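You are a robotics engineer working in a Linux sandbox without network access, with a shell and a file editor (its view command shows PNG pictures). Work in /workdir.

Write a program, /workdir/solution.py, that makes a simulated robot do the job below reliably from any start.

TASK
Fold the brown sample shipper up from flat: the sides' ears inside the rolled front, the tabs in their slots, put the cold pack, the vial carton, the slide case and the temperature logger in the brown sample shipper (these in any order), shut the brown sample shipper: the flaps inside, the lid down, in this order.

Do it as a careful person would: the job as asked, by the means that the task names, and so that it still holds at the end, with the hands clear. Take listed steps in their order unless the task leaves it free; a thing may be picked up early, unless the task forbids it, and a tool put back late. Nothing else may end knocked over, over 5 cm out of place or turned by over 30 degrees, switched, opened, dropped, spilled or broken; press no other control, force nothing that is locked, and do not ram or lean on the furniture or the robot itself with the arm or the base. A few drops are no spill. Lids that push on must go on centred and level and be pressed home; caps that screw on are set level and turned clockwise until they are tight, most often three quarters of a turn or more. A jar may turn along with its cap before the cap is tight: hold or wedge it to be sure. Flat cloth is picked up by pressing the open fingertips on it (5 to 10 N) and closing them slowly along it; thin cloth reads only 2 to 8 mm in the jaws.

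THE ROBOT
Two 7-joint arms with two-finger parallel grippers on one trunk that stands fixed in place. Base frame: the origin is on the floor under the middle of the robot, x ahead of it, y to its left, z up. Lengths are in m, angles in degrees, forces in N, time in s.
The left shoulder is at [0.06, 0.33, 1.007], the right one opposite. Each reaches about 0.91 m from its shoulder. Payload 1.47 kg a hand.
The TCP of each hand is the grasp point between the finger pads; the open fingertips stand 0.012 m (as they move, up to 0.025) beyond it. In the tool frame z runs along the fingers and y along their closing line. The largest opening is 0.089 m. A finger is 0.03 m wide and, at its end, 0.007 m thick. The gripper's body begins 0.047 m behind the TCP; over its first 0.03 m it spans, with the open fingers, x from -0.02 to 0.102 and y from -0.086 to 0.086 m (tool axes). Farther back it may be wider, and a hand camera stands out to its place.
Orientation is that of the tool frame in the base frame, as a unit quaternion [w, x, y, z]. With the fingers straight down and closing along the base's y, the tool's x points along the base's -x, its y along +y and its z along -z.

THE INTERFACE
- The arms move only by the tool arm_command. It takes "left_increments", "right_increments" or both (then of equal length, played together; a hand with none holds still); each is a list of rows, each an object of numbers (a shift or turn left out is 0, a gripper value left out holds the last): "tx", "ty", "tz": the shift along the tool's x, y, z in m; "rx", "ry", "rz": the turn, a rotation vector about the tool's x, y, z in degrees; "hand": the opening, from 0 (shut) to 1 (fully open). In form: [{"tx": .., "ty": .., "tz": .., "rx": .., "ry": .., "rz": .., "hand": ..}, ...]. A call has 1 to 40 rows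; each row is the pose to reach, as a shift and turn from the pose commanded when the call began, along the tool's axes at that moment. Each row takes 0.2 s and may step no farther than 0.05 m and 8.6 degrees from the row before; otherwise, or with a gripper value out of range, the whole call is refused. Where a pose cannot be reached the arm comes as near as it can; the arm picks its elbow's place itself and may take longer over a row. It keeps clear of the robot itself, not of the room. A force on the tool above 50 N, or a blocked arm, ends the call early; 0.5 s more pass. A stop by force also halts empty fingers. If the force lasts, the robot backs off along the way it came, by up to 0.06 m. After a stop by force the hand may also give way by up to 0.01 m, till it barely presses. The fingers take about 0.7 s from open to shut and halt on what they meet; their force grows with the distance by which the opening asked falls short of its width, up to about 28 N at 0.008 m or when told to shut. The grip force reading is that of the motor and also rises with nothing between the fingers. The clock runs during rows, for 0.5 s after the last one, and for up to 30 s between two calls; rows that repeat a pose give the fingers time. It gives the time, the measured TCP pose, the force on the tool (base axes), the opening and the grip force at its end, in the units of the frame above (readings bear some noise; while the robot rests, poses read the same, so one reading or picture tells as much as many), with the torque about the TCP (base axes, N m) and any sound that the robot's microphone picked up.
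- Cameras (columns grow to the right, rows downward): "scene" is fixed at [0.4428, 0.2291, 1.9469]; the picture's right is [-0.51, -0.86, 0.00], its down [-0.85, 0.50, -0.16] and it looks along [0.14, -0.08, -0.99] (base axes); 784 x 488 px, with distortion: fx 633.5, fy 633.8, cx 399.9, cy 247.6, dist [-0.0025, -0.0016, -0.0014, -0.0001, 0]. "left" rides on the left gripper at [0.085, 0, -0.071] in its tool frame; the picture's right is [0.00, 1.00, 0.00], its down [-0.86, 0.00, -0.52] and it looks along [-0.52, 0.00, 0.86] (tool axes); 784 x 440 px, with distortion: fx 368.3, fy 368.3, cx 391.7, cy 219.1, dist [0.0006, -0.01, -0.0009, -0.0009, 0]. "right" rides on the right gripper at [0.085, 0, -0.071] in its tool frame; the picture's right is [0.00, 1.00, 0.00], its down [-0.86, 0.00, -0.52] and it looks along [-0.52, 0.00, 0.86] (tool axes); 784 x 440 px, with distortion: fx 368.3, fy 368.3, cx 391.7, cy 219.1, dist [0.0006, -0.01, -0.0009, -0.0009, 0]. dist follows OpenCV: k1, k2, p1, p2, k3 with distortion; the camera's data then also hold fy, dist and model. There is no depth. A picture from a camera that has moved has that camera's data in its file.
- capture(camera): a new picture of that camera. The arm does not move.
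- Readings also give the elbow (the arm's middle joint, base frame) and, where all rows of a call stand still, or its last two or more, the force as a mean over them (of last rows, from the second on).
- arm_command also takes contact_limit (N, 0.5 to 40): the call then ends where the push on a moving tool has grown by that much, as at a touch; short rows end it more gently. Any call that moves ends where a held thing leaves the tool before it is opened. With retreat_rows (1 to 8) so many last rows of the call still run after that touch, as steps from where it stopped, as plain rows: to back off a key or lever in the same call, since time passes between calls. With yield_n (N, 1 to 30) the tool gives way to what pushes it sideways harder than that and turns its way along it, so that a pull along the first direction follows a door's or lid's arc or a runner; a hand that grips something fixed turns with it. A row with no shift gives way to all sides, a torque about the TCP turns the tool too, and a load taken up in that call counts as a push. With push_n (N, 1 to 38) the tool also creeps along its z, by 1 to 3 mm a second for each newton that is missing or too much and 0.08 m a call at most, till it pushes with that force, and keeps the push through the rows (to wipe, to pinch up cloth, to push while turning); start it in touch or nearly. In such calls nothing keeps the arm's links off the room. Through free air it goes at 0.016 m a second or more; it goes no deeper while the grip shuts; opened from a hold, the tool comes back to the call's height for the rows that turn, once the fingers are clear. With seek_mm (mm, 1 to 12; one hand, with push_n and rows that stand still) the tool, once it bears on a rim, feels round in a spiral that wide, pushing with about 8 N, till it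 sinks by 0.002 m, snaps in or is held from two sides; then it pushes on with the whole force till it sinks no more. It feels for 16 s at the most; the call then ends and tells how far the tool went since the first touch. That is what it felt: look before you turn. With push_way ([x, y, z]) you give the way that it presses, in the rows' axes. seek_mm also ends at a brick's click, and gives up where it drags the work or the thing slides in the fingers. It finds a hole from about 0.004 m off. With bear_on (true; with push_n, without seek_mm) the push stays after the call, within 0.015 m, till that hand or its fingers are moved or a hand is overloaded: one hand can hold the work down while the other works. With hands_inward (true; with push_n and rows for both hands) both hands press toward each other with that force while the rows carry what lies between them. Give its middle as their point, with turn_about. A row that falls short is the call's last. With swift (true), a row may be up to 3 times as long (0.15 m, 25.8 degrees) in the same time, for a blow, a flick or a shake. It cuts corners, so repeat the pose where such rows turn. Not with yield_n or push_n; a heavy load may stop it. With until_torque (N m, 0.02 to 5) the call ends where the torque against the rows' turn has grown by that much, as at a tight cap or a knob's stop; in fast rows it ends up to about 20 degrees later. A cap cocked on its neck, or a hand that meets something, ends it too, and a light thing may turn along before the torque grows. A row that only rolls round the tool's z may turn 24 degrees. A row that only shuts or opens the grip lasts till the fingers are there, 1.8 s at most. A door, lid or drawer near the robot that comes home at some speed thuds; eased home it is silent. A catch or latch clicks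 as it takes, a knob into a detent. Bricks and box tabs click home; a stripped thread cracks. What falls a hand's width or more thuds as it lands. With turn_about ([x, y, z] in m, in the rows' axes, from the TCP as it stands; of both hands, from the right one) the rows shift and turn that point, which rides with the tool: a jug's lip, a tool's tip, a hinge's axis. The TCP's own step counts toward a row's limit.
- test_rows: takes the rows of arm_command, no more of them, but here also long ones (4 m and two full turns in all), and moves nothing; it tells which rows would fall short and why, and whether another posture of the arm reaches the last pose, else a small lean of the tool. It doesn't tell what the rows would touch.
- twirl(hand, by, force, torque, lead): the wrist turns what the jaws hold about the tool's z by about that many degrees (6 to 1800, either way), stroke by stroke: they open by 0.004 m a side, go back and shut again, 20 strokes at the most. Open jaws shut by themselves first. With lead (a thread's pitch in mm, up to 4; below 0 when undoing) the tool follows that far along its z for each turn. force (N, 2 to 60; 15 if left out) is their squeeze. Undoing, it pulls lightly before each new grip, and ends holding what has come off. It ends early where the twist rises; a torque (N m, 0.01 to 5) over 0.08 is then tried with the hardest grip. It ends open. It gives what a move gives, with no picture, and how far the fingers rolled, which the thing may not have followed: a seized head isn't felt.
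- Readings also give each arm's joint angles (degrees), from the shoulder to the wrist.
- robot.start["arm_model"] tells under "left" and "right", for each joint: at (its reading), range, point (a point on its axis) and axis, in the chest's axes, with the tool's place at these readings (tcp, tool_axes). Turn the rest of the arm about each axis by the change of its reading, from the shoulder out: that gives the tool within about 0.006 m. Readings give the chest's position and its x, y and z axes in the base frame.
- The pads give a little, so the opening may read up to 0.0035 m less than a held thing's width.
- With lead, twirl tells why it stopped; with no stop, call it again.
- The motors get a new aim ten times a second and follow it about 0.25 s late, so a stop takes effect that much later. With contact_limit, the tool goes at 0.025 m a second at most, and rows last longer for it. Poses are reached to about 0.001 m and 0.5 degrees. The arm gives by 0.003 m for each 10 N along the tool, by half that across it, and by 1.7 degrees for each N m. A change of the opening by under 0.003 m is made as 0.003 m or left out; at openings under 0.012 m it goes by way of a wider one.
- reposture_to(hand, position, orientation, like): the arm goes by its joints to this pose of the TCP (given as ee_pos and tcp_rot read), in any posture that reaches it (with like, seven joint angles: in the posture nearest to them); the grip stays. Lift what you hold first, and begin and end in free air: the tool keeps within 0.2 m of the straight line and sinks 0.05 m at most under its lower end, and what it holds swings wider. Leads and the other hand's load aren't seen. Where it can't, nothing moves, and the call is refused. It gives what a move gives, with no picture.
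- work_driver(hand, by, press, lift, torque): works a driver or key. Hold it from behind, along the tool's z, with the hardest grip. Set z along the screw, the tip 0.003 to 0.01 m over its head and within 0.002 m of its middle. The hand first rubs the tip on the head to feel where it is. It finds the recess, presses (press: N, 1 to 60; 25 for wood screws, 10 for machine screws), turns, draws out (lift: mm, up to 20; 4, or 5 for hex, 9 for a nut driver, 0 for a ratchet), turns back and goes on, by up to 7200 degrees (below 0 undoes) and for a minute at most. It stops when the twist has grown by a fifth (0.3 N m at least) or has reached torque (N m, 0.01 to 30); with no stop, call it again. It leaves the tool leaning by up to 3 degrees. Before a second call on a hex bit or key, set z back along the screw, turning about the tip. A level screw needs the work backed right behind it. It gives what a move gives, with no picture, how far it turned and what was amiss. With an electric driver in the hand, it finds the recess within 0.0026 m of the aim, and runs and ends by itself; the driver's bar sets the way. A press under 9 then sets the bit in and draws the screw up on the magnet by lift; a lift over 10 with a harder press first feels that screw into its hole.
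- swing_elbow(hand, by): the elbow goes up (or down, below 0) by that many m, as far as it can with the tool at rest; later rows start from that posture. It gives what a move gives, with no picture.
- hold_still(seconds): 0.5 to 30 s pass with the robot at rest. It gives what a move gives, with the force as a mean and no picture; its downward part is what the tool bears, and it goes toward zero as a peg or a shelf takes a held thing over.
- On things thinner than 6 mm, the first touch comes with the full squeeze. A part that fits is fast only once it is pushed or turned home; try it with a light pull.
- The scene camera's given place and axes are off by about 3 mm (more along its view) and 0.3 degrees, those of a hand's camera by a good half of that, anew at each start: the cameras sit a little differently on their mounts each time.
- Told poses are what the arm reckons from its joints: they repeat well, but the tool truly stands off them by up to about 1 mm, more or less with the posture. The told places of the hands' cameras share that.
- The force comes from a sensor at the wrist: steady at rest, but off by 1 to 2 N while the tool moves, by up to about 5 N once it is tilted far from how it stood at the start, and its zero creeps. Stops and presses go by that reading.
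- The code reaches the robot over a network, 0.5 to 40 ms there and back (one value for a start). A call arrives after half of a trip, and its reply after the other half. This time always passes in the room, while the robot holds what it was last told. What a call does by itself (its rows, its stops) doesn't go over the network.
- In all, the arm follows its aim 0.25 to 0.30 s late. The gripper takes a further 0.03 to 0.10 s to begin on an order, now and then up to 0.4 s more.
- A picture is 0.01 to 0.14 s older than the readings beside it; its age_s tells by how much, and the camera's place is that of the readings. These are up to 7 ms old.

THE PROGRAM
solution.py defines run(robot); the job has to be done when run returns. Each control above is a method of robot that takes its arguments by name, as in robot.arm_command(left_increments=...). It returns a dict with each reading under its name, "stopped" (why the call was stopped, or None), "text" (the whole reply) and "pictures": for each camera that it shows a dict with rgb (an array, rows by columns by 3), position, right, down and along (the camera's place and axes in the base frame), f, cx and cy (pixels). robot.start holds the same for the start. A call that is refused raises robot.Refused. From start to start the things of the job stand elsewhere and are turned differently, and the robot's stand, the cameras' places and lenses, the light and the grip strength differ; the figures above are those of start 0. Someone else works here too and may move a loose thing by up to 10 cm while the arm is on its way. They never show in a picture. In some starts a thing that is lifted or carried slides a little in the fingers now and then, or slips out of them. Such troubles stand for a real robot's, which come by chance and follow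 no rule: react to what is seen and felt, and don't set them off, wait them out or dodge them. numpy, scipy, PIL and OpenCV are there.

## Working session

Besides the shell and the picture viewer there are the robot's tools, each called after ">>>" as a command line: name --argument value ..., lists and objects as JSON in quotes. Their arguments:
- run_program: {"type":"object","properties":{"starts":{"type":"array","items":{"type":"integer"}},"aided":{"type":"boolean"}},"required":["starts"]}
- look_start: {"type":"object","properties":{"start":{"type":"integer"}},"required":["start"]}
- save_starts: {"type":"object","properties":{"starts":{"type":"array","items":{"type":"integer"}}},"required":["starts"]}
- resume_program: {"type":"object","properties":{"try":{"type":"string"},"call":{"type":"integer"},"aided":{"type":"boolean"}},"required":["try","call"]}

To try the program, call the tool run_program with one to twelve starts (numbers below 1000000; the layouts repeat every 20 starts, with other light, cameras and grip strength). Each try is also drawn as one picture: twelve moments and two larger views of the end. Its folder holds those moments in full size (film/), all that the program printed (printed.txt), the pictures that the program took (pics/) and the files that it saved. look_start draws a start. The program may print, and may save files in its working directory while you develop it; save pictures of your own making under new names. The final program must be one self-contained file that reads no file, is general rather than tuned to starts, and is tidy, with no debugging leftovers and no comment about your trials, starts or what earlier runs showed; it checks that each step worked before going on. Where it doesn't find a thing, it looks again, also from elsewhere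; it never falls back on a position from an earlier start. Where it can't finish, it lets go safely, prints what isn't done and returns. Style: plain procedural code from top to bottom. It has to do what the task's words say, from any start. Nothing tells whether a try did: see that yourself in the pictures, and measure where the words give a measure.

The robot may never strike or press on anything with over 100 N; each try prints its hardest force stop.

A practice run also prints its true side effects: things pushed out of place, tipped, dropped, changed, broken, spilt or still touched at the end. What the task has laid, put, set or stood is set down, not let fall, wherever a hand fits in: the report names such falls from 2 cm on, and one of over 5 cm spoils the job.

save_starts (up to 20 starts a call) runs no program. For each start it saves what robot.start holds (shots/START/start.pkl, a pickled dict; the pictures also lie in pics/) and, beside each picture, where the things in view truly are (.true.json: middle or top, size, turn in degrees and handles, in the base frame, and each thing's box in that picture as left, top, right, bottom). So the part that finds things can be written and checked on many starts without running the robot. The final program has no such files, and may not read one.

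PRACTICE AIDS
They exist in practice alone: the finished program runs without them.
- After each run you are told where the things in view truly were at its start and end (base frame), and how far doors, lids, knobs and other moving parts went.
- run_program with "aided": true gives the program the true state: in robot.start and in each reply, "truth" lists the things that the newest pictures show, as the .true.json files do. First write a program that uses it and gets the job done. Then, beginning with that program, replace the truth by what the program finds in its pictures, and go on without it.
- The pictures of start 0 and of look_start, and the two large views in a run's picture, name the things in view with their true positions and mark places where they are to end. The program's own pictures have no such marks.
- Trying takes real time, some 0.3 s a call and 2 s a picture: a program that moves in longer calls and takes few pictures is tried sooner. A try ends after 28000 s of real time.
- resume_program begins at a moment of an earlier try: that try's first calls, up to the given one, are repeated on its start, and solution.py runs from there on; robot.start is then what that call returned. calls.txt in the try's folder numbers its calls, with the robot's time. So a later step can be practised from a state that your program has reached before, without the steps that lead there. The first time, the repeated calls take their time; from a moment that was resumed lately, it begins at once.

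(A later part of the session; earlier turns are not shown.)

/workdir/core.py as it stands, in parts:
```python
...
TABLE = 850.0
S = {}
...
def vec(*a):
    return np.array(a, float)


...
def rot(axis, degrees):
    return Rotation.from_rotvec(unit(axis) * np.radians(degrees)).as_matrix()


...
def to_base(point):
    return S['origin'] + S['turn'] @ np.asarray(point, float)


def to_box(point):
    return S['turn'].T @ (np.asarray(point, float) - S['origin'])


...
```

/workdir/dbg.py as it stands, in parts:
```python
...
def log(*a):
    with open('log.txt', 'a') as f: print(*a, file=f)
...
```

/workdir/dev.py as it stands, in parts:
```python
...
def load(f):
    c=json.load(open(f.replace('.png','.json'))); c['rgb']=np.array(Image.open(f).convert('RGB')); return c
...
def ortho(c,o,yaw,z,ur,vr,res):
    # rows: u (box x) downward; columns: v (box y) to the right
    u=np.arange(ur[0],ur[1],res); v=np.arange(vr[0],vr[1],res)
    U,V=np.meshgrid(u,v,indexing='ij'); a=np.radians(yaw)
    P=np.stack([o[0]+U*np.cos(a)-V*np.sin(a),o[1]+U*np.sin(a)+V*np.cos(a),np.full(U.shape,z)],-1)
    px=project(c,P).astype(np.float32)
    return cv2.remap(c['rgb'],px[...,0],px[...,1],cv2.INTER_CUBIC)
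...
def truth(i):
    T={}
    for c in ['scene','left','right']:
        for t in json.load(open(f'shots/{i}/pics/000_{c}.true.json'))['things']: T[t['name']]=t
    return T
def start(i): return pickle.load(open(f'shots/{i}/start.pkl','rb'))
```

>>> run_program --starts '[0,4,11,8,18]' --aided true

```text
start 0: the program ran to its end; ended at 220 s after 141 calls; force stops 0; side effects: shipper right front ear is still touched; picture: runs/044_start0/film.png
truly, at the start (base frame, m): brown sample shipper middle [0.583, 0.273, 0.851], turned 0.0 degrees; cold pack middle [0.534, -0.124, 0.858], turned -85.0 degrees; brown sample shipper inside top [0.583, 0.274, 0.853], turned 0.0 degrees; vial carton middle [0.564, -0.013, 0.861], turned 33.0 degrees; slide case middle [0.628, -0.052, 0.858], turned -91.0 degrees; temperature logger middle [0.73, -0.019, 0.858], turned -74.0 degrees; brown sample shipper left front ear middle [0.483, 0.156, 0.851], turned to -0.0 degrees (shut 90.0, open 0.0); brown sample shipper left side middle [0.483, 0.273, 0.851], turned to 0.0 degrees (shut 90.0, open 0.0); thumb nut middle [0.501, -0.403, 0.876], turned -90.0 degrees; brown sample shipper left back ear middle [0.484, 0.387, 0.851], turned to 0.0 degrees (shut 90.0, open 0.0); brown sample shipper front wall middle [0.582, 0.158, 0.851], turned to -0.0 degrees (shut 90.0, open 0.0); brown sample shipper wall top middle [0.582, 0.132, 0.851], turned to 0.0 degrees (shut 90.0, open 0.0); brown sample shipper inner wall middle [0.581, 0.107, 0.851], turned to 0.0 degrees (shut 90.0, open 0.0); purple vial middle [0.501, -0.445, 0.876], turned -90.0 degrees; thumb nut middle [0.585, -0.403, 0.876], turned -90.0 degrees; red vial middle [0.543, -0.445,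 0.876], turned -90.0 degrees
truly, at the end (base frame, m): brown sample shipper middle [0.585, 0.277, 0.851], turned 1.0 degrees; cold pack middle [0.534, -0.124, 0.858], turned -85.0 degrees; brown sample shipper inside top [0.585, 0.278, 0.853], turned 1.0 degrees; vial carton middle [0.564, -0.013, 0.861], turned 33.0 degrees; slide case middle [0.628, -0.052, 0.858], turned -91.0 degrees; temperature logger middle [0.73, -0.019, 0.858], turned -74.0 degrees; brown sample shipper right front ear middle [0.635, 0.19, 0.873], turned to 90.3 degrees (shut 90.0, open 0.0); brown sample shipper front wall middle [0.588, 0.162, 0.851], turned to 0.0 degrees (shut 90.0, open 0.0); brown sample shipper left front ear middle [0.535, 0.189, 0.879], turned to 93.2 degrees (shut 90.0, open 0.0); brown sample shipper wall top middle [0.589, 0.136, 0.852], turned to 4.8 degrees (shut 90.0, open 0.0); brown sample shipper inner wall middle [0.589, 0.126, 0.873], turned to 65.6 degrees (shut 90.0, open 0.0); brown sample shipper left side middle [0.505, 0.275, 0.874], turned to 80.1 degrees (shut 90.0, open 0.0); brown sample shipper right side middle [0.661, 0.278, 0.874], turned to 92.0 degrees (shut 90.0, open 0.0); used pipette tip middle [0.717, 0.143, 0.853], turned -160.0 degrees; brown sample shipper left back ear middle [0.528, 0.361, 0.878], turned to 94.6 degrees (shut 90.0, open 0.0); brown sample shipper right back ear middle [0.633, 0.364, 0.873], turned to 94.0 degrees (shut 90.0, open 0.0)
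truly, parts that move: brown sample shipper left front ear turns from 90 (shut) to 0 (open) degrees: -0 at the start, -10.5 to 163.7 on the way, 93.2 at the end; brown sample shipper left side turns from 90 (shut) to 0 (open) degrees: 0 at the start, 0 to 139.5 on the way, 80.1 at the end; brown sample shipper left back ear turns from 90 (shut) to 0 (open) degrees: 0 at the start, -10.4 to 166.1 on the way, 94.6 at the end; brown sample shipper front wall turns from 90 (shut) to 0 (open) degrees: -0 at the start, -0.2 to 7.9 on the way, 0 at the end; brown sample shipper wall top turns from 90 (shut) to 0 (open) degrees: 0 at the start, -0.2 to 13.3 on the way, 4.8 at the end; brown sample shipper inner wall turns from 90 (shut) to 0 (open) degrees: 0 at the start, 0 to 122.7 on the way, 65.6 at the end; brown sample shipper back wall turns from 90 (shut) to 0 (open) degrees: -0 at the start, -0 to 0.6 on the way, 0 at the end; brown sample shipper left lid wing turns from 90 (shut) to 0 (open) degrees: 0 at the start, 0 to 0 on the way, 0 at the end
FAIL the left hand cannot reach

start 4: the program ran to its end; ended at 232 s after 145 calls; force stops 0; side effects: none; picture: runs/044_start4/film.png
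truly, at the start (base frame, m): brown sample shipper middle [0.608, 0.073, 0.851], turned 18.0 degrees; cold pack middle [0.524, -0.224, 0.858], turned 112.0 degrees; brown sample shipper inside top [0.608, 0.075, 0.853], turned 18.0 degrees; vial carton middle [0.6, -0.172, 0.861], turned -99.0 degrees; slide case middle [0.67, -0.244, 0.858], turned -84.0 degrees; temperature logger middle [0.742, -0.19, 0.858], turned -78.0 degrees; brown sample shipper left back ear middle [0.479, 0.15, 0.851], turned to 0.0 degrees (shut 90.0, open 0.0); brown sample shipper left side middle [0.514, 0.042, 0.851], turned to 0.0 degrees (shut 90.0, open 0.0); brown sample shipper left lid wing middle [0.453, 0.26, 0.851], turned to 0.0 degrees (shut 90.0, open 0.0); brown sample shipper back wall middle [0.573, 0.182, 0.851], turned to -0.0 degrees (shut 90.0, open 0.0); brown sample shipper lid middle [0.539, 0.285, 0.851], turned to 0.0 degrees (shut 90.0, open 0.0); brown sample shipper left front ear middle [0.55, -0.069, 0.851], turned to -0.0 degrees (shut 90.0, open 0.0); brown sample shipper front wall middle [0.644, -0.036, 0.851], turned to -0.0 degrees (shut 90.0, open 0.0); brown sample shipper right back ear middle [0.667, 0.212, 0.851], turned to 0.0 degrees (shut 90.0, open 0.0); brown sample shipper lid flap middle [0.507, 0.384, 0.851], turned to 0.0 degrees (shut 90.0, open 0.0); brown sample shipper wall top middle [0.652, -0.06, 0.851], turned to 0.0 degrees (shut 90.0, open 0.0)
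truly, at the end (base frame, m): brown sample shipper middle [0.608, 0.074, 0.851], turned 19.0 degrees; cold pack middle [0.524, -0.224, 0.858], turned 112.0 degrees; brown sample shipper inside top [0.608, 0.076, 0.853], turned 19.0 degrees; vial carton middle [0.6, -0.172, 0.861], turned -99.0 degrees; slide case middle [0.67, -0.244, 0.858], turned -84.0 degrees; temperature logger middle [0.742, -0.19, 0.858], turned -78.0 degrees; brown sample shipper front wall middle [0.646, -0.034, 0.852], turned to 0.0 degrees (shut 90.0, open 0.0); brown sample shipper left front ear middle [0.588, -0.026, 0.879], turned to 91.9 degrees (shut 90.0, open 0.0); brown sample shipper right front ear middle [0.687, 0.01, 0.879], turned to 93.3 degrees (shut 90.0, open 0.0); brown sample shipper wall top middle [0.655, -0.058, 0.852], turned to 7.5 degrees (shut 90.0, open 0.0); brown sample shipper inner wall middle [0.658, -0.067, 0.874], turned to 64.6 degrees (shut 90.0, open 0.0); brown sample shipper left side middle [0.532, 0.047, 0.874], turned to 79.8 degrees (shut 90.0, open 0.0); brown sample shipper right side middle [0.685, 0.101, 0.874], turned to 77.9 degrees (shut 90.0, open 0.0); used pipette tip middle [0.767, -0.007, 0.853], turned -160.0 degrees; brown sample shipper left back ear middle [0.527, 0.137, 0.878], turned to 93.6 degrees (shut 90.0, open 0.0); brown sample shipper right back ear middle [0.632, 0.175, 0.879], turned to 93.2 degrees (shut 90.0, open 0.0)
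truly, parts that move: brown sample shipper left back ear turns from 90 (shut) to 0 (open) degrees: 0 at the start, -8.7 to 163.8 on the way, 93.6 at the end; brown sample shipper left side turns from 90 (shut) to 0 (open) degrees: 0 at the start, 0 to 138.6 on the way, 79.8 at the end; brown sample shipper left lid wing turns from 90 (shut) to 0 (open) degrees: 0 at the start, 0 to 0 on the way, -0 at the end; brown sample shipper back wall turns from 90 (shut) to 0 (open) degrees: -0 at the start, -0 to 0.2 on the way, 0 at the end; brown sample shipper lid turns from 90 (shut) to 0 (open) degrees: 0 at the start, -0.1 to 0 on the way, -0.1 at the end; brown sample shipper left front ear turns from 90 (shut) to 0 (open) degrees: -0 at the start, -8.7 to 161.4 on the way, 91.9 at the end; brown sample shipper front wall turns from 90 (shut) to 0 (open) degrees: -0 at the start, -0.1 to 7 on the way, 0 at the end; brown sample shipper right back ear turns from 90 (shut) to 0 (open) degrees: 0 at the start, -1.9 to 162 on the way, 93.2 at the end
FAIL the left hand cannot reach

start 11: the program ran to its end; ended at 145 s after 93 calls; force stops 1, the hardest at 50 N; side effects: shipper is still touched; sh cold pack is still touched; picture: runs/044_start11/film.png
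truly, at the start (base frame, m): brown sample shipper middle [0.364, 0.125, 0.851], turned -4.0 degrees; cold pack middle [0.337, -0.121, 0.858], turned -80.0 degrees; brown sample shipper inside top [0.364, 0.127, 0.853], turned -4.0 degrees; vial carton middle [0.415, -0.096, 0.861], turned -148.0 degrees; slide case middle [0.482, -0.094, 0.858], turned -81.0 degrees; temperature logger middle [0.562, -0.109, 0.858], turned -105.0 degrees; brown sample shipper inner wall middle [0.354, -0.04, 0.851], turned to 0.0 degrees (shut 90.0, open 0.0); brown sample shipper right side middle [0.463, 0.119, 0.851], turned to 0.0 degrees (shut 90.0, open 0.0); brown sample shipper front wall middle [0.357, 0.011, 0.851], turned to -0.0 degrees (shut 90.0, open 0.0); brown sample shipper wall top middle [0.355, -0.015, 0.851], turned to 0.0 degrees (shut 90.0, open 0.0); brown sample shipper left side middle [0.265, 0.131, 0.851], turned to -0.0 degrees (shut 90.0, open 0.0); brown sample shipper right front ear middle [0.455, 0.003, 0.851], turned to -0.0 degrees (shut 90.0, open 0.0); brown sample shipper back wall middle [0.371, 0.239, 0.851], turned to -0.0 degrees (shut 90.0, open 0.0); brown sample shipper left front ear middle [0.258, 0.015, 0.851], turned to -0.0 degrees (shut 90.0, open 0.0); brown sample shipper right back ear middle [0.469, 0.233, 0.851], turned to 0.0 degrees (shut 90.0, open 0.0); hand pipette middle [0.64, -0.35, 0.985], turned -90.0 degrees
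truly, at the end (base frame, m): brown sample shipper middle [0.37, 0.125, 0.851], turned -4.0 degrees; cold pack middle [0.342, -0.102, 0.858], turned -81.0 degrees; brown sample shipper inside top [0.37, 0.126, 0.853], turned -4.0 degrees; vial carton middle [0.415, -0.096, 0.861], turned -148.0 degrees; slide case middle [0.482, -0.094, 0.858], turned -81.0 degrees; temperature logger middle [0.562, -0.109, 0.858], turned -105.0 degrees; brown sample shipper inner wall middle [0.359, -0.041, 0.852], turned to -0.0 degrees (shut 90.0, open 0.0); brown sample shipper wall top middle [0.361, -0.015, 0.852], turned to -0.0 degrees (shut 90.0, open 0.0); brown sample shipper left back ear middle [0.317, 0.215, 0.88], turned to 93.8 degrees (shut 90.0, open 0.0); brown sample shipper front wall middle [0.363, 0.011, 0.852], turned to 0.0 degrees (shut 90.0, open 0.0); brown sample shipper back wall middle [0.378, 0.239, 0.852], turned to 0.0 degrees (shut 90.0, open 0.0); brown sample shipper left side middle [0.287, 0.13, 0.873], turned to 72.8 degrees (shut 90.0, open 0.0); brown sample shipper right side middle [0.454, 0.119, 0.873], turned to 71.6 degrees (shut 90.0, open 0.0); brown sample shipper left front ear middle [0.309, 0.043, 0.881], turned to 94.3 degrees (shut 90.0, open 0.0); brown sample shipper right front ear middle [0.421, 0.033, 0.882], turned to 90.8 degrees (shut 90.0, open 0.0); brown sample shipper lid middle [0.385, 0.347, 0.852], turned to -0.1 degrees (shut 90.0, open 0.0)
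truly, parts that move: brown sample shipper inner wall turns from 90 (shut) to 0 (open) degrees: 0 at the start, 0 to 0 on the way, -0 at the end; brown sample shipper right side turns from 90 (shut) to 0 (open) degrees: 0 at the start, 0 to 137.1 on the way, 71.6 at the end; brown sample shipper front wall turns from 90 (shut) to 0 (open) degrees: -0 at the start, -0 to -0 on the way, 0 at the end; brown sample shipper wall top turns from 90 (shut) to 0 (open) degrees: 0 at the start, 0 to 0 on the way, -0 at the end; brown sample shipper left side turns from 90 (shut) to 0 (open) degrees: -0 at the start, -0.1 to 139.9 on the way, 72.8 at the end; brown sample shipper right front ear turns from 90 (shut) to 0 (open) degrees: -0 at the start, -5.5 to 159.6 on the way, 90.8 at the end; brown sample shipper back wall turns from 90 (shut) to 0 (open) degrees: -0 at the start, -0 to 0.3 on the way, 0 at the end; brown sample shipper left front ear turns from 90 (shut) to 0 (open) degrees: -0 at the start, -11.3 to 163.5 on the way, 94.3 at the end
FAIL stopped in row 2 (right hand): the force on the tool passed its limit at 50 N (the readings are from after the stop); the commanded pose is now the measured one

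start 8: the program ran to its end; ended at 72 s after 52 calls; force stops 0; side effects: shipper is still touched; picture: runs/044_start8/film.png
truly, at the start (base frame, m): brown sample shipper middle [0.405, 0.064, 0.851], turned -29.0 degrees; cold pack middle [0.331, -0.214, 0.858], turned -138.0 degrees; brown sample shipper inside top [0.406, 0.065, 0.853], turned -29.0 degrees; vial carton middle [0.414, -0.199, 0.861], turned -83.0 degrees; slide case middle [0.469, -0.238, 0.858], turned 87.0 degrees; temperature logger middle [0.551, -0.178, 0.858], turned 162.0 degrees; brown sample shipper right front ear middle [0.436, -0.086, 0.851], turned to -0.0 degrees (shut 90.0, open 0.0); brown sample shipper inner wall middle [0.326, -0.081, 0.851], turned to 0.0 degrees (shut 90.0, open 0.0); sample pot cap middle [0.619, -0.146, 0.901], turned -90.0 degrees; brown sample shipper wall top middle [0.338, -0.059, 0.851], turned to 0.0 degrees (shut 90.0, open 0.0); brown sample shipper left side middle [0.318, 0.112, 0.851], turned to 0.0 degrees (shut 90.0, open 0.0); brown sample shipper front wall middle [0.351, -0.036, 0.851], turned to -0.0 degrees (shut 90.0, open 0.0); brown sample shipper back wall middle [0.46, 0.164, 0.851], turned to -0.0 degrees (shut 90.0, open 0.0); sample pot middle [0.619, -0.146, 0.877], turned -90.0 degrees; brown sample shipper left back ear middle [0.373, 0.211, 0.851], turned to 0.0 degrees (shut 90.0, open 0.0); brown sample shipper right side middle [0.492, 0.016, 0.851], turned to 0.0 degrees (shut 90.0, open 0.0)
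truly, at the end (base frame, m): brown sample shipper middle [0.407, 0.068, 0.851], turned -28.0 degrees; cold pack middle [0.331, -0.214, 0.858], turned -138.0 degrees; brown sample shipper inside top [0.408, 0.069, 0.853], turned -28.0 degrees; vial carton middle [0.414, -0.199, 0.861], turned -83.0 degrees; slide case middle [0.469, -0.238, 0.858], turned 87.0 degrees; temperature logger middle [0.551, -0.178, 0.858], turned 162.0 degrees; brown sample shipper right side middle [0.495, 0.021, 0.855], turned to 9.6 degrees (shut 90.0, open 0.0); brown sample shipper left side middle [0.334, 0.107, 0.873], turned to 74.0 degrees (shut 90.0, open 0.0); brown sample shipper front wall middle [0.353, -0.033, 0.852], turned to 0.0 degrees (shut 90.0, open 0.0); used pipette tip middle [0.567, -0.057, 0.853], turned -160.0 degrees; brown sample shipper wall top middle [0.341, -0.056, 0.852], turned to -0.0 degrees (shut 90.0, open 0.0); brown sample shipper right back ear middle [0.548, 0.122, 0.855], turned to 0.1 degrees (shut 90.0, open 0.0); brown sample shipper left back ear middle [0.397, 0.171, 0.88], turned to 94.3 degrees (shut 90.0, open 0.0); brown sample shipper inner wall middle [0.329, -0.078, 0.852], turned to -0.0 degrees (shut 90.0, open 0.0); brown sample shipper right front ear middle [0.439, -0.082, 0.855], turned to 0.0 degrees (shut 90.0, open 0.0); glass vial middle [0.67, 0.003, 0.943], turned -75.0 degrees
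truly, parts that move: brown sample shipper right front ear turns from 90 (shut) to 0 (open) degrees: -0 at the start, -0 to -0 on the way, 0 at the end; brown sample shipper inner wall turns from 90 (shut) to 0 (open) degrees: 0 at the start, 0 to 0 on the way, -0 at the end; brown sample shipper wall top turns from 90 (shut) to 0 (open) degrees: 0 at the start, 0 to 0 on the way, -0 at the end; brown sample shipper left side turns from 90 (shut) to 0 (open) degrees: 0 at the start, 0 to 139.7 on the way, 74 at the end; brown sample shipper front wall turns from 90 (shut) to 0 (open) degrees: -0 at the start, -0 to -0 on the way, 0 at the end; brown sample shipper back wall turns from 90 (shut) to 0 (open) degrees: -0 at the start, -0 to 0.1 on the way, 0 at the end; brown sample shipper left back ear turns from 90 (shut) to 0 (open) degrees: 0 at the start, -11 to 165.7 on the way, 94.3 at the end; brown sample shipper right side turns from 90 (shut) to 0 (open) degrees: 0 at the start, 0 to 27.3 on the way, 9.6 at the end
FAIL stopped in row 2 (left hand): the arm was blocked (forearm on something outside); the commanded pose is now the measured one

start 18: the program ran to its end; ended at 227 s after 151 calls; force stops 0; side effects: shipper front is still touched; shipper left front ear is still touched; picture: runs/044_start18/film.png
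truly, at the start (base frame, m): brown sample shipper middle [0.373, 0.161, 0.851], turned 11.0 degrees; cold pack middle [0.322, -0.082, 0.858], turned -117.0 degrees; brown sample shipper inside top [0.372, 0.162, 0.853], turned 11.0 degrees; vial carton middle [0.406, -0.13, 0.861], turned -76.0 degrees; slide case middle [0.479, -0.101, 0.858], turned -93.0 degrees; temperature logger middle [0.559, -0.108, 0.858], turned 85.0 degrees; brown sample shipper left side middle [0.275, 0.142, 0.851], turned to 0.0 degrees (shut 90.0, open 0.0); brown sample shipper front wall middle [0.395, 0.049, 0.851], turned to -0.0 degrees (shut 90.0, open 0.0); brown sample shipper right side middle [0.47, 0.18, 0.851], turned to 0.0 degrees (shut 90.0, open 0.0); brown sample shipper wall top middle [0.4, 0.023, 0.851], turned to 0.0 degrees (shut 90.0, open 0.0); brown sample shipper back wall middle [0.351, 0.273, 0.851], turned to -0.0 degrees (shut 90.0, open 0.0); brown sample shipper left front ear middle [0.298, 0.027, 0.851], turned to -0.0 degrees (shut 90.0, open 0.0); brown sample shipper right front ear middle [0.492, 0.065, 0.851], turned to -0.0 degrees (shut 90.0, open 0.0); brown sample shipper inner wall middle [0.404, -0.002, 0.851], turned to 0.0 degrees (shut 90.0, open 0.0); brown sample shipper left back ear middle [0.254, 0.253, 0.851], turned to 0.0 degrees (shut 90.0, open 0.0); brown sample shipper right back ear middle [0.448, 0.291, 0.851], turned to 0.0 degrees (shut 90.0, open 0.0)
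truly, at the end (base frame, m): brown sample shipper middle [0.372, 0.167, 0.866], turned 11.0 degrees; cold pack middle [0.322, -0.082, 0.858], turned -117.0 degrees; brown sample shipper inside top [0.372, 0.168, 0.868], turned 11.0 degrees; vial carton middle [0.406, -0.13, 0.861], turned -76.0 degrees; slide case middle [0.479, -0.101, 0.858], turned -93.0 degrees; temperature logger middle [0.559, -0.108, 0.858], turned 85.0 degrees; brown sample shipper front wall middle [0.394, 0.056, 0.851], turned to 9.3 degrees (shut 90.0, open 0.0); brown sample shipper left front ear middle [0.343, 0.066, 0.873], turned to 83.5 degrees (shut 90.0, open 0.0); brown sample shipper wall top middle [0.399, 0.03, 0.852], turned to 4.3 degrees (shut 90.0, open 0.0); brown sample shipper right front ear middle [0.443, 0.087, 0.88], turned to 89.0 degrees (shut 90.0, open 0.0); brown sample shipper inner wall middle [0.401, 0.02, 0.873], turned to 65.6 degrees (shut 90.0, open 0.0); brown sample shipper left side middle [0.298, 0.149, 0.888], turned to 91.3 degrees (shut 90.0, open 0.0); brown sample shipper right side middle [0.454, 0.179, 0.888], turned to 76.0 degrees (shut 90.0, open 0.0); brown sample shipper left back ear middle [0.307, 0.238, 0.901], turned to 93.1 degrees (shut 90.0, open 0.0); used pipette tip middle [0.567, 0.093, 0.853], turned -160.0 degrees; brown sample shipper right back ear middle [0.413, 0.257, 0.907], turned to 93.3 degrees (shut 90.0, open 0.0)
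truly, parts that move: brown sample shipper left side turns from 90 (shut) to 0 (open) degrees: 0 at the start, 0 to 138.2 on the way, 91.3 at the end; brown sample shipper front wall turns from 90 (shut) to 0 (open) degrees: -0 at the start, -0.2 to 9.3 on the way, 9.3 at the end; brown sample shipper right side turns from 90 (shut) to 0 (open) degrees: 0 at the start, 0 to 136.4 on the way, 76 at the end; brown sample shipper wall top turns from 90 (shut) to 0 (open) degrees: 0 at the start, 0 to 13.4 on the way, 4.3 at the end; brown sample shipper back wall turns from 90 (shut) to 0 (open) degrees: -0 at the start, -0 to 0.2 on the way, 0 at the end; brown sample shipper left front ear turns from 90 (shut) to 0 (open) degrees: -0 at the start, -7.8 to 164.3 on the way, 83.5 at the end; brown sample shipper right front ear turns from 90 (shut) to 0 (open) degrees: -0 at the start, -4 to 158.6 on the way, 89 at the end; brown sample shipper inner wall turns from 90 (shut) to 0 (open) degrees: 0 at the start, 0 to 124.2 on the way, 65.6 at the end
FAIL the right hand cannot reach
```

```bash
cd /workdir; for s in 4 18; do echo == $s; sed -n '/===== curl/,$p' runs/044_start$s/log.txt | grep -v "lift\|push\|FAIL\|STOP\|sq \|roll [0-9]" | cut -c1-220; done; echo == 0; grep "EXTRA" runs/044_start0/log.txt | cut -c1-220; echo == 8; grep "elbow" runs/044_start8/log.txt | cut -c1-300;  echo == 11; tail -8 runs/044_start11/log.txt | cut -c1-200
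```

```text
== 4
===== curl 146.1
room [(0, 39), (-10, 44), (10, 36), (-33, 24), (33, 36), (-50, 7), (50, 38)]
elbow before [0.2561, -0.1561, 1.1471]
elbow [0.266, -0.218, 1.191] None t: 149.5
left_ee_pos: [0.5962, 0.1062, 0.8812]
left_tcp_rot: [0.146, 0.788, -0.555, 0.223]
left_ft_force: [-2.1, 0.0, 22.1]
left_wrist_torque: [-0.07, -0.06, 0.04]
left_grip_width: 0.0
left_gripper_fo
164.9 free L(-1 2 23) R(0 0 1) WT=0 IW=0
166.3 in L(-1 2 23) R(0 -6 0) 
167.7 45 L(-1 3 23) R(0 -9 2) FW=6 WT=10 IW=9
170.2 max [-21.9  24.4] L(-0 2 22) R(0 -2 1) FW=1 WT=15 IW=120
173.5 rest L(-1 3 23) R(0 1 0) WT=8 IW=64
175.8 curl 12 L(-1 2 23) R(0 -1 0) FW=5 IW=77
176.7 curl 25 L(-1 2 23) R(0 -1 -0) WT=11 IW=87
177.9 curl 40 L(-1 3 23) R(0 -0 -0) FW=0 WT=7 IW=64
179.1 curl 55 L(-1 2 23) R(1 -0 0) 
180.2 curl 70 L(-1 2 23) R(0 -0 0) 
185.3 free L(-1 2 23) R(1 0 0) 
227.0 g 0.0 22.9 L(-0 -0 9) R(0 0 -0) 
   EXTRA 231.8 {'left hand out of reach, approached as far as the arm can': 'row 7 (row 7: the arm would meet the other arm; short by 0.011 m and 0.0 degrees)'}
231.8 end L(0 -1 1) R(0 -0 -1) LS=80? RS=78? LFe=92? RFe=93? LBe=94? RBe=93? FW=0? WT=8? IW=65? BW=0? LID=0? LW=0? RW=0? FL=0?
== 18
===== curl 133.0
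room [(0, 39), (-10, 42), (10, 30), (-33, 20), (33, 11), (-50, 6), (50, 10)]
elbow before [0.1049, -0.2931, 1.299]
elbow [0.1049, -0.2931, 1.299] None t: 134.9
left_ee_pos: [0.3728, 0.199, 0.8808]
left_tcp_rot: [0.165, 0.739, -0.62, 0.205]
left_ft_force: [-4.0, -1.2, 22.9]
left_wrist_torque: [-0.11, 0.03, 0.03]
left_grip_width: 0.0
left_gripper_forc
147.8 free L(2 -6 19) R(-0 -0 -0) WT=0 IW=0
149.1 in L(0 -1 19) R(-1 -7 1)  | (-1 2) 0.0 
150.5 45 L(-1 3 20) R(-1 -11 2) FW=4 WT=10 IW=10 | (-0 3) 0.0 
153.0 max [-33.2  35.2] L(-0 4 21) R(-1 7 12) FW=0 WT=6 IW=124 | (-0 4) 0.0 
156.0 rest L(-1 5 20) R(-0 0 -0) IW=64 | (-0 4) 0.0 
158.9 curl 12 L(-1 4 21) R(-0 -0 -0) FW=3 IW=75 | (-0 4) 0.0 
159.8 curl 25 L(-0 4 20) R(0 -1 -0) FW=6 WT=8 IW=84 | (-0 4) 0.0 
160.9 curl 40 L(-1 4 20) R(-0 -0 -0) FW=0 WT=5 IW=64 | (-0 4) 0.0 
162.1 curl 55 L(-1 4 21) R(-0 0 0)  | (-0 4) 0.0 
163.2 curl 70 L(-1 4 20) R(0 0 0)  | (-0 4) 0.0 
168.0 free L(-0 4 20) R(-0 -0 -0)  | (-0 4) 0.0 
209.9 g 0.0 22.7 L(0 -0 10) R(-0 0 -0) 
219.3 pressed [-57.5 -80.5  43. ] L(5 17 31) R(2 -14 -8) LS=87 RS=78 LFe=84
220.2 shut [-57.9 -80.   40.8] 0.0 L(3 16 27) R(1 -16 -8) LS=92 RFe=88 | (-6 1) 1.0 
221.2 light [-58.  -79.9  40.9] 11.6 0 L(3 16 27) R(-0 -15 -7) RFe=96 | (-7 1) 1.0 
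223.3 pressed [-58.2 -81.   40.4] L(2 20 37) R(-0 -16 -8) RFe=94 | (-7 1) 1.0 2
224.3 shut [-58.2 -81.   40.3] 0.0 L(2 20 37) R(-1 -17 -7) RS=76 RFe=88 | (-7 1) 1.0 1
   EXTRA 226.8 {'right hand out of reach, approached as far as the arm can': "row 1 (row 1: the arm can't take that pose from this posture; short by 0.0 m and 3.0 degrees)"}
226.8 end L(7 4 31) R(0 -1 1) LS=91? RS=76? LFe=84? RFe=89? LBe=93? RBe=93? FW=9? WT=4? IW=66? BW=0? LID=0? LW=0? RW=0? | (-7 0) 1.0 9
== 0
   EXTRA 220.2 {'left hand out of reach, approached as far as the arm can': 'row 10 (row 10: the arm would meet the other arm; short by 0.028 m and 0.0 degrees)'}
== 8
elbow before [-0.001, 0.4241, 1.2831]
elbow [-0.0011, 0.425, 1.282] None t: 12.0
elbow before [0.2999, 0.4091, 1.1641]
elbow [0.2741, 0.3727, 1.2102] None t: 57.8
== 11
140.2 push 30.2 2.8 28.5 16.8 16.6 L(-2 8 24) R(-1 -7 27)  | (2 -3) 0.0 
141.2 lift 16.7 L(-2 8 24) R(3 -10 20)  | (2 -3) 0.0 
142.1 lift 17.0 L(-3 8 24) R(2 -4 8)  | (2 -3) 0.0 
143.1 lift 18.3 L(-3 7 24) R(0 -0 0)  | (2 -3) 0.0 
   EXTRA 144.9 {'stops so far': '1, the hardest at 50 N', 'stopped in row 2 (right hand)': 'the force on the tool passed its limit at 50 N (the readings are from after the stop); the commanded pose is
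   STOP stopped in row 2 (right hand): the force on the tool passed its limit at 50 N (the readings are from after the stop); the commanded pose is now the measured one
FAIL stopped in row 2 (right hand): the force on the tool passed its limit at 50 N (the readings are from after the stop); the commanded pose is now the measured one [('left_ee_pos', [0.3718, 0.1602, 
144.9 end L(-0 1 2) R(-0 -1 2) LS=73? RS=72? LFe=94? RFe=91? LBe=94? RBe=94? FW=0? WT=0? IW=0? BW=0? LID=0? LW=0? RW=0? | (2 -3) 0.0 
```

```bash
cd /workdir && grep -A3 "^room" runs/044_start11/log.txt | cut -c1-200; grep -A12 "^room" runs/044_start18/log.txt | tail -1; sed -n '/===== curl/,$p' runs/044_start18/log.txt | grep "lift\|push" | cut -c1-120; python3 - <<'E'
import json,dev
L=[json.loads(l) for l in open(f'/workdir/runs/044_start8/log.jsonl')]
for l in L[-14::2]: print(l['t'],l['left_elbow'],l['left_joint angles'])
s=dev.start(0); m=s['arm_model']['left']; print(m)
E
```

```text
room [(0, 0), (-10, 0), (10, 0), (-33, 0), (33, 0), (-50, 0), (50, 0)]
elbow before [0.0358, -0.323, 1.304]
elbow [0.0358, -0.323, 1.304] None t: 134.7
left_ee_pos: [0.3706, 0.164, 0.8814]
141.1 lift 0.6 L(-2 13 22) R(0 -16 -0) 
138.3 push 40.2 -2.0 43.9 -0.7 -0.8 L(-6 9 24) R(-2 -9 6) 
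139.4 push 35.2 -0.8 43.8 -0.8 -0.8 L(-4 13 23) R(-3 -17 6) 
140.3 push 34.1 0.6 43.8 -0.7 -0.8 L(-2 13 22) R(-2 -17 3) 
141.1 lift 0.6 L(-2 13 22) R(0 -16 -0) 
142.0 lift 6.6 L(-2 13 22) R(-2 -17 1) FW=2 WT=3 IW=3
142.9 lift 13.4 L(-2 13 22) R(0 -16 2) FW=0 WT=9 IW=9
143.8 lift 20.4 L(-2 13 22) R(-1 -18 5) WT=13 IW=14
53.4 [0.2289, 0.3921, 1.244] [143.5, -33.4, -105.2, 91.5, -32.7, 80.4, -167.4]
56.7 [0.2999, 0.4091, 1.1641] [150.2, -55.4, -102.4, 96.1, -27.0, 63.8, -161.0]
59.7 [0.3021, 0.3979, 1.1669] [153.0, -53.3, -111.0, 99.6, -22.6, 56.1, -166.2]
62.2 [0.3081, 0.4261, 1.14] [147.8, -60.6, -103.3, 102.1, -33.9, 57.5, -159.1]
64.3 [0.3071, 0.4289, 1.141] [147.1, -60.4, -103.0, 102.7, -34.1, 57.2, -159.0]
66.2 [0.304, 0.4299, 1.1459] [146.4, -59.6, -101.7, 102.7, -33.4, 58.4, -158.7]
70.0 [0.3101, 0.415, 1.1439] [149.9, -60.0, -101.9, 97.3, -32.3, 62.6, -159.1]
{'at': [75.19, -35.45, -29.93, 109.81, -17.11, 101.23, -133.42], 'range': [[-175.0, 175.0], [-116.0, 118.0], [-175.0, 175.0], [-3.0, 181.0], [-175.0, 175.0], [-95.0, 178.0], [-175.0, 175.0]], 'point': [[0.06, 0.33, 0.0], [0.06, 0.33, 0.0], [0.0166, 0.4943, 0.2387], [0.0514, 0.4651, 0.2651], [0.2888, 0.2475, 0.4051], [0.2888, 0.2475, 0.4051], [0.341, 0.1921, 0.3082]], 'axis': [[0.0, 0.0, -1.0], [0.9668, 0.2556, 0.0], [0.1482, -0.5607, -0.8147], [0.734, 0.6145, -0.2893], [-0.6738, 0.7122, -0.1968], [0.7265, 0.6871, -0.001], [-0.0007, 0.0022, 1.0]], 'slides': [False, False, False, False, False, False, False], 'tcp': [0.3412, 0.1918, 0.1584], 'tool_axes': [[-1.0, 0.0002, -0.0007], [0.0002, 1.0, -0.0022], [0.0007, -0.0022, -1.0]]}
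```

```bash
cd /workdir && cat > an4.py <<'E'
exec(open('core.py').read())
import dev
SZ={'cold pack':(75,45),'vial carton':(52,36),'slide case':(82,30),'temperature logger':(60,32)}
for i in range(20):
    T=dev.truth(i); t=T['brown sample shipper']
    S['origin']=vec(t['centre'][0]*1000,t['centre'][1]*1000,TABLE); S['turn']=rot(Z,t['yaw'])
    def room(u):
        e=-188 if 22<abs(u)<61 else -185.5
        pts=np.array([(u+du,v,0) for du in np.linspace(-13,13,7) for v in np.linspace(e-39,e,9)]); best=99
        for n in SZ:
            q=T[n]; d=np.abs((np.array([to_base(p) for p in pts])-np.array(q['centre'])*1000)@rot(Z,q['yaw']))[:,:2]-np.array(SZ[n])/2
            sd=np.linalg.norm(np.maximum(d,0),axis=1)+np.minimum(d.max(1),0)
            best=min(best,sd.min())
        return round(best)
    print(i,[room(u) for u in (-68,-52,-41,-30,-15,0,15,30,41,52,68)])
E
python3 an4.py; python3 - <<'E'
import dev,numpy as np,cv2
from PIL import Image
ims=[]
for i in (0,4,7,8,11,17):
    c=dev.load(f'/workdir/shots/{i}/pics/000_scene.png'); t=dev.truth(i)['brown sample shipper']
    im=dev.ortho(c,t['centre'],t['yaw'],0.85,(-0.2,0.32),(-0.45,0.52),0.0015)
    ims.append(im)
Image.fromarray(np.vstack([np.hstack(ims[k:k+2]) for k in (0,2,4)])).save('/workdir/v/a.png')
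E
```

```text
0 [53, 42, 36, 31, 32, 32, 33, 38, 46, 55, 60]
1 [-1, -3, -2, -1, 5, 10, 24, 21, 15, 14, 16]
2 [29, 31, 25, 21, 23, 23, 25, 18, 16, 16, 18]
3 [52, 36, 27, 21, 21, 21, 23, 24, 21, 12, 7]
4 [-17, -6, 2, 13, 27, 41, 36, 33, 33, 33, 38]
5 [56, 43, 36, 32, 31, 28, 25, 22, 22, 23, 32]
6 [25, 22, 25, 30, 37, 37, 36, 34, 33, 30, 31]
7 [3, 19, 30, 33, 40, 50, 60, 55, 50, 45, 45]
8 [99, 98, 87, 77, 63, 49, 35, 20, 12, 9, 12]
9 [44, 28, 17, 8, 8, 6, 5, 2, 5, 9, 11]
10 [-10, -14, -14, -12, 0, 14, 22, 14, 11, 8, 10]
11 [14, -1, -10, -16, -15, -16, -6, -5, -13, -18, -17]
12 [-12, -13, -8, 0, 10, 8, 7, 4, 4, 13, 29]
13 [47, 31, 22, 16, 16, 13, 10, 7, 7, 9, 21]
14 [85, 76, 70, 59, 44, 30, 16, 5, 2, -1, -1]
15 [9, 6, 5, 5, 8, 15, 13, 10, 11, 14, 1]
16 [13, 3, -1, -5, -8, -8, -5, 8, 18, 29, 23]
17 [99, 99, 97, 86, 72, 57, 43, 29, 20, 14, 8]
18 [-17, -5, 2, 13, 28, 38, 23, 10, 7, 7, 11]
19 [-22, -21, -22, -12, 3, 18, 31, 28, 28, 27, 30]
```

View /workdir/v/a.png

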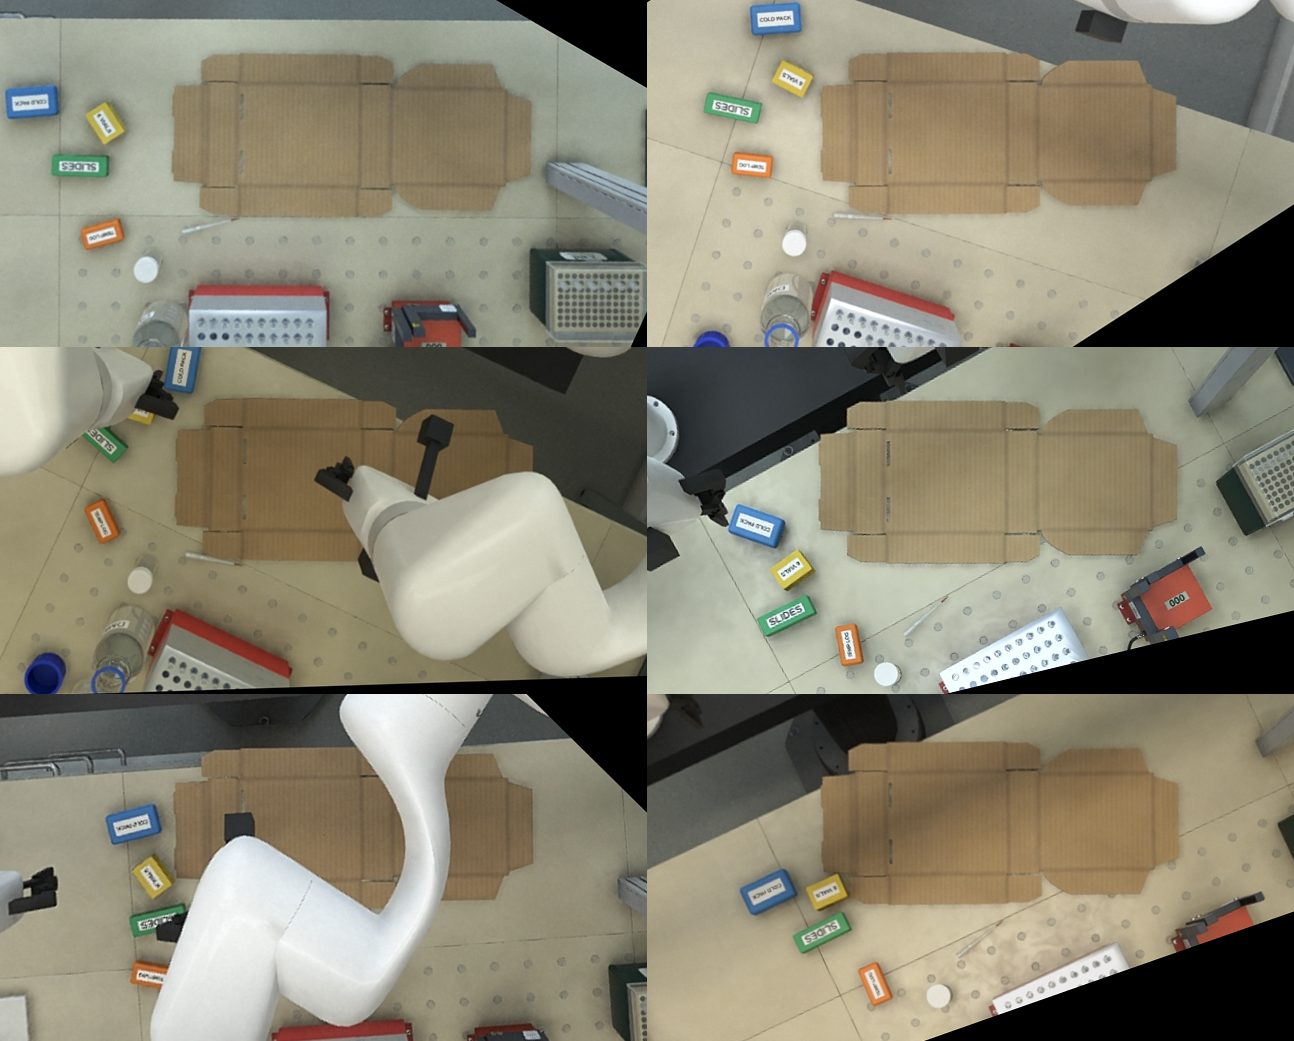

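```bash
cd /workdir && cat > an5.py <<'E'
exec(open('core.py').read())
import dev
np.set_printoptions(precision=0, suppress=True, linewidth=200)
rel=None
for i in sorted(range(20), key=lambda i: dev.truth(i)['brown sample shipper']['yaw']):
    T=dev.truth(i); t=T['brown sample shipper']
    S['origin']=vec(t['centre'][0]*1000,t['centre'][1]*1000,TABLE); S['turn']=rot(Z,t['yaw'])
    q=T.get('used pipette tip')
    if q is None: print(i,t['yaw'],None); continue
    c=np.array(q['centre'])*1000; d=rot(Z,q['yaw'])@X*max(q['size'])*500
    print(i,t['yaw'],q['size'],(c-S['origin'])[:2],to_box(c+d)[:2],to_box(c-d)[:2])
E
python3 an5.py;  python3 - <<'E'
import dev,numpy as np,cv2
from PIL import Image
ims=[]
for i in sorted(range(20), key=lambda i: dev.truth(i)['brown sample shipper']['yaw']):
    c=dev.load(f'/workdir/shots/{i}/pics/000_scene.png'); t=dev.truth(i)['brown sample shipper']
    im=dev.ortho(c,t['centre'],t['yaw'],0.85,(0.09,0.26),(-0.2,0.12),0.001).copy()
    cv2.rectangle(im,(185-8,37),(185+8,67),(255,0,0)); cv2.putText(im,'%d %d'%(i,t['yaw']),(5,15),0,0.5,(255,255,0))
    ims.append(im)
Image.fromarray(np.vstack([np.hstack(ims[k:k+4]) for k in range(0,20,4)])).save('/workdir/v/a.png')
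E
```

```text
8 -29.0 None
17 -25.0 None
3 -21.0 None
14 -20.0 [0.01, 0.01, 0.088] [138. -89.] [126. -65.] [194.  -8.]
5 -19.0 None
16 -19.0 None
13 -15.0 None
15 -14.0 [0.01, 0.01, 0.088] [142. -45.] [112. -34.] [185.  15.]
6 -7.0 None
9 -4.0 None
11 -4.0 None
1 -2.0 None
0 0.0 None
19 0.0 None
10 2.0 None
2 9.0 None
18 11.0 None
12 12.0 None
4 18.0 None
7 25.0 None
```

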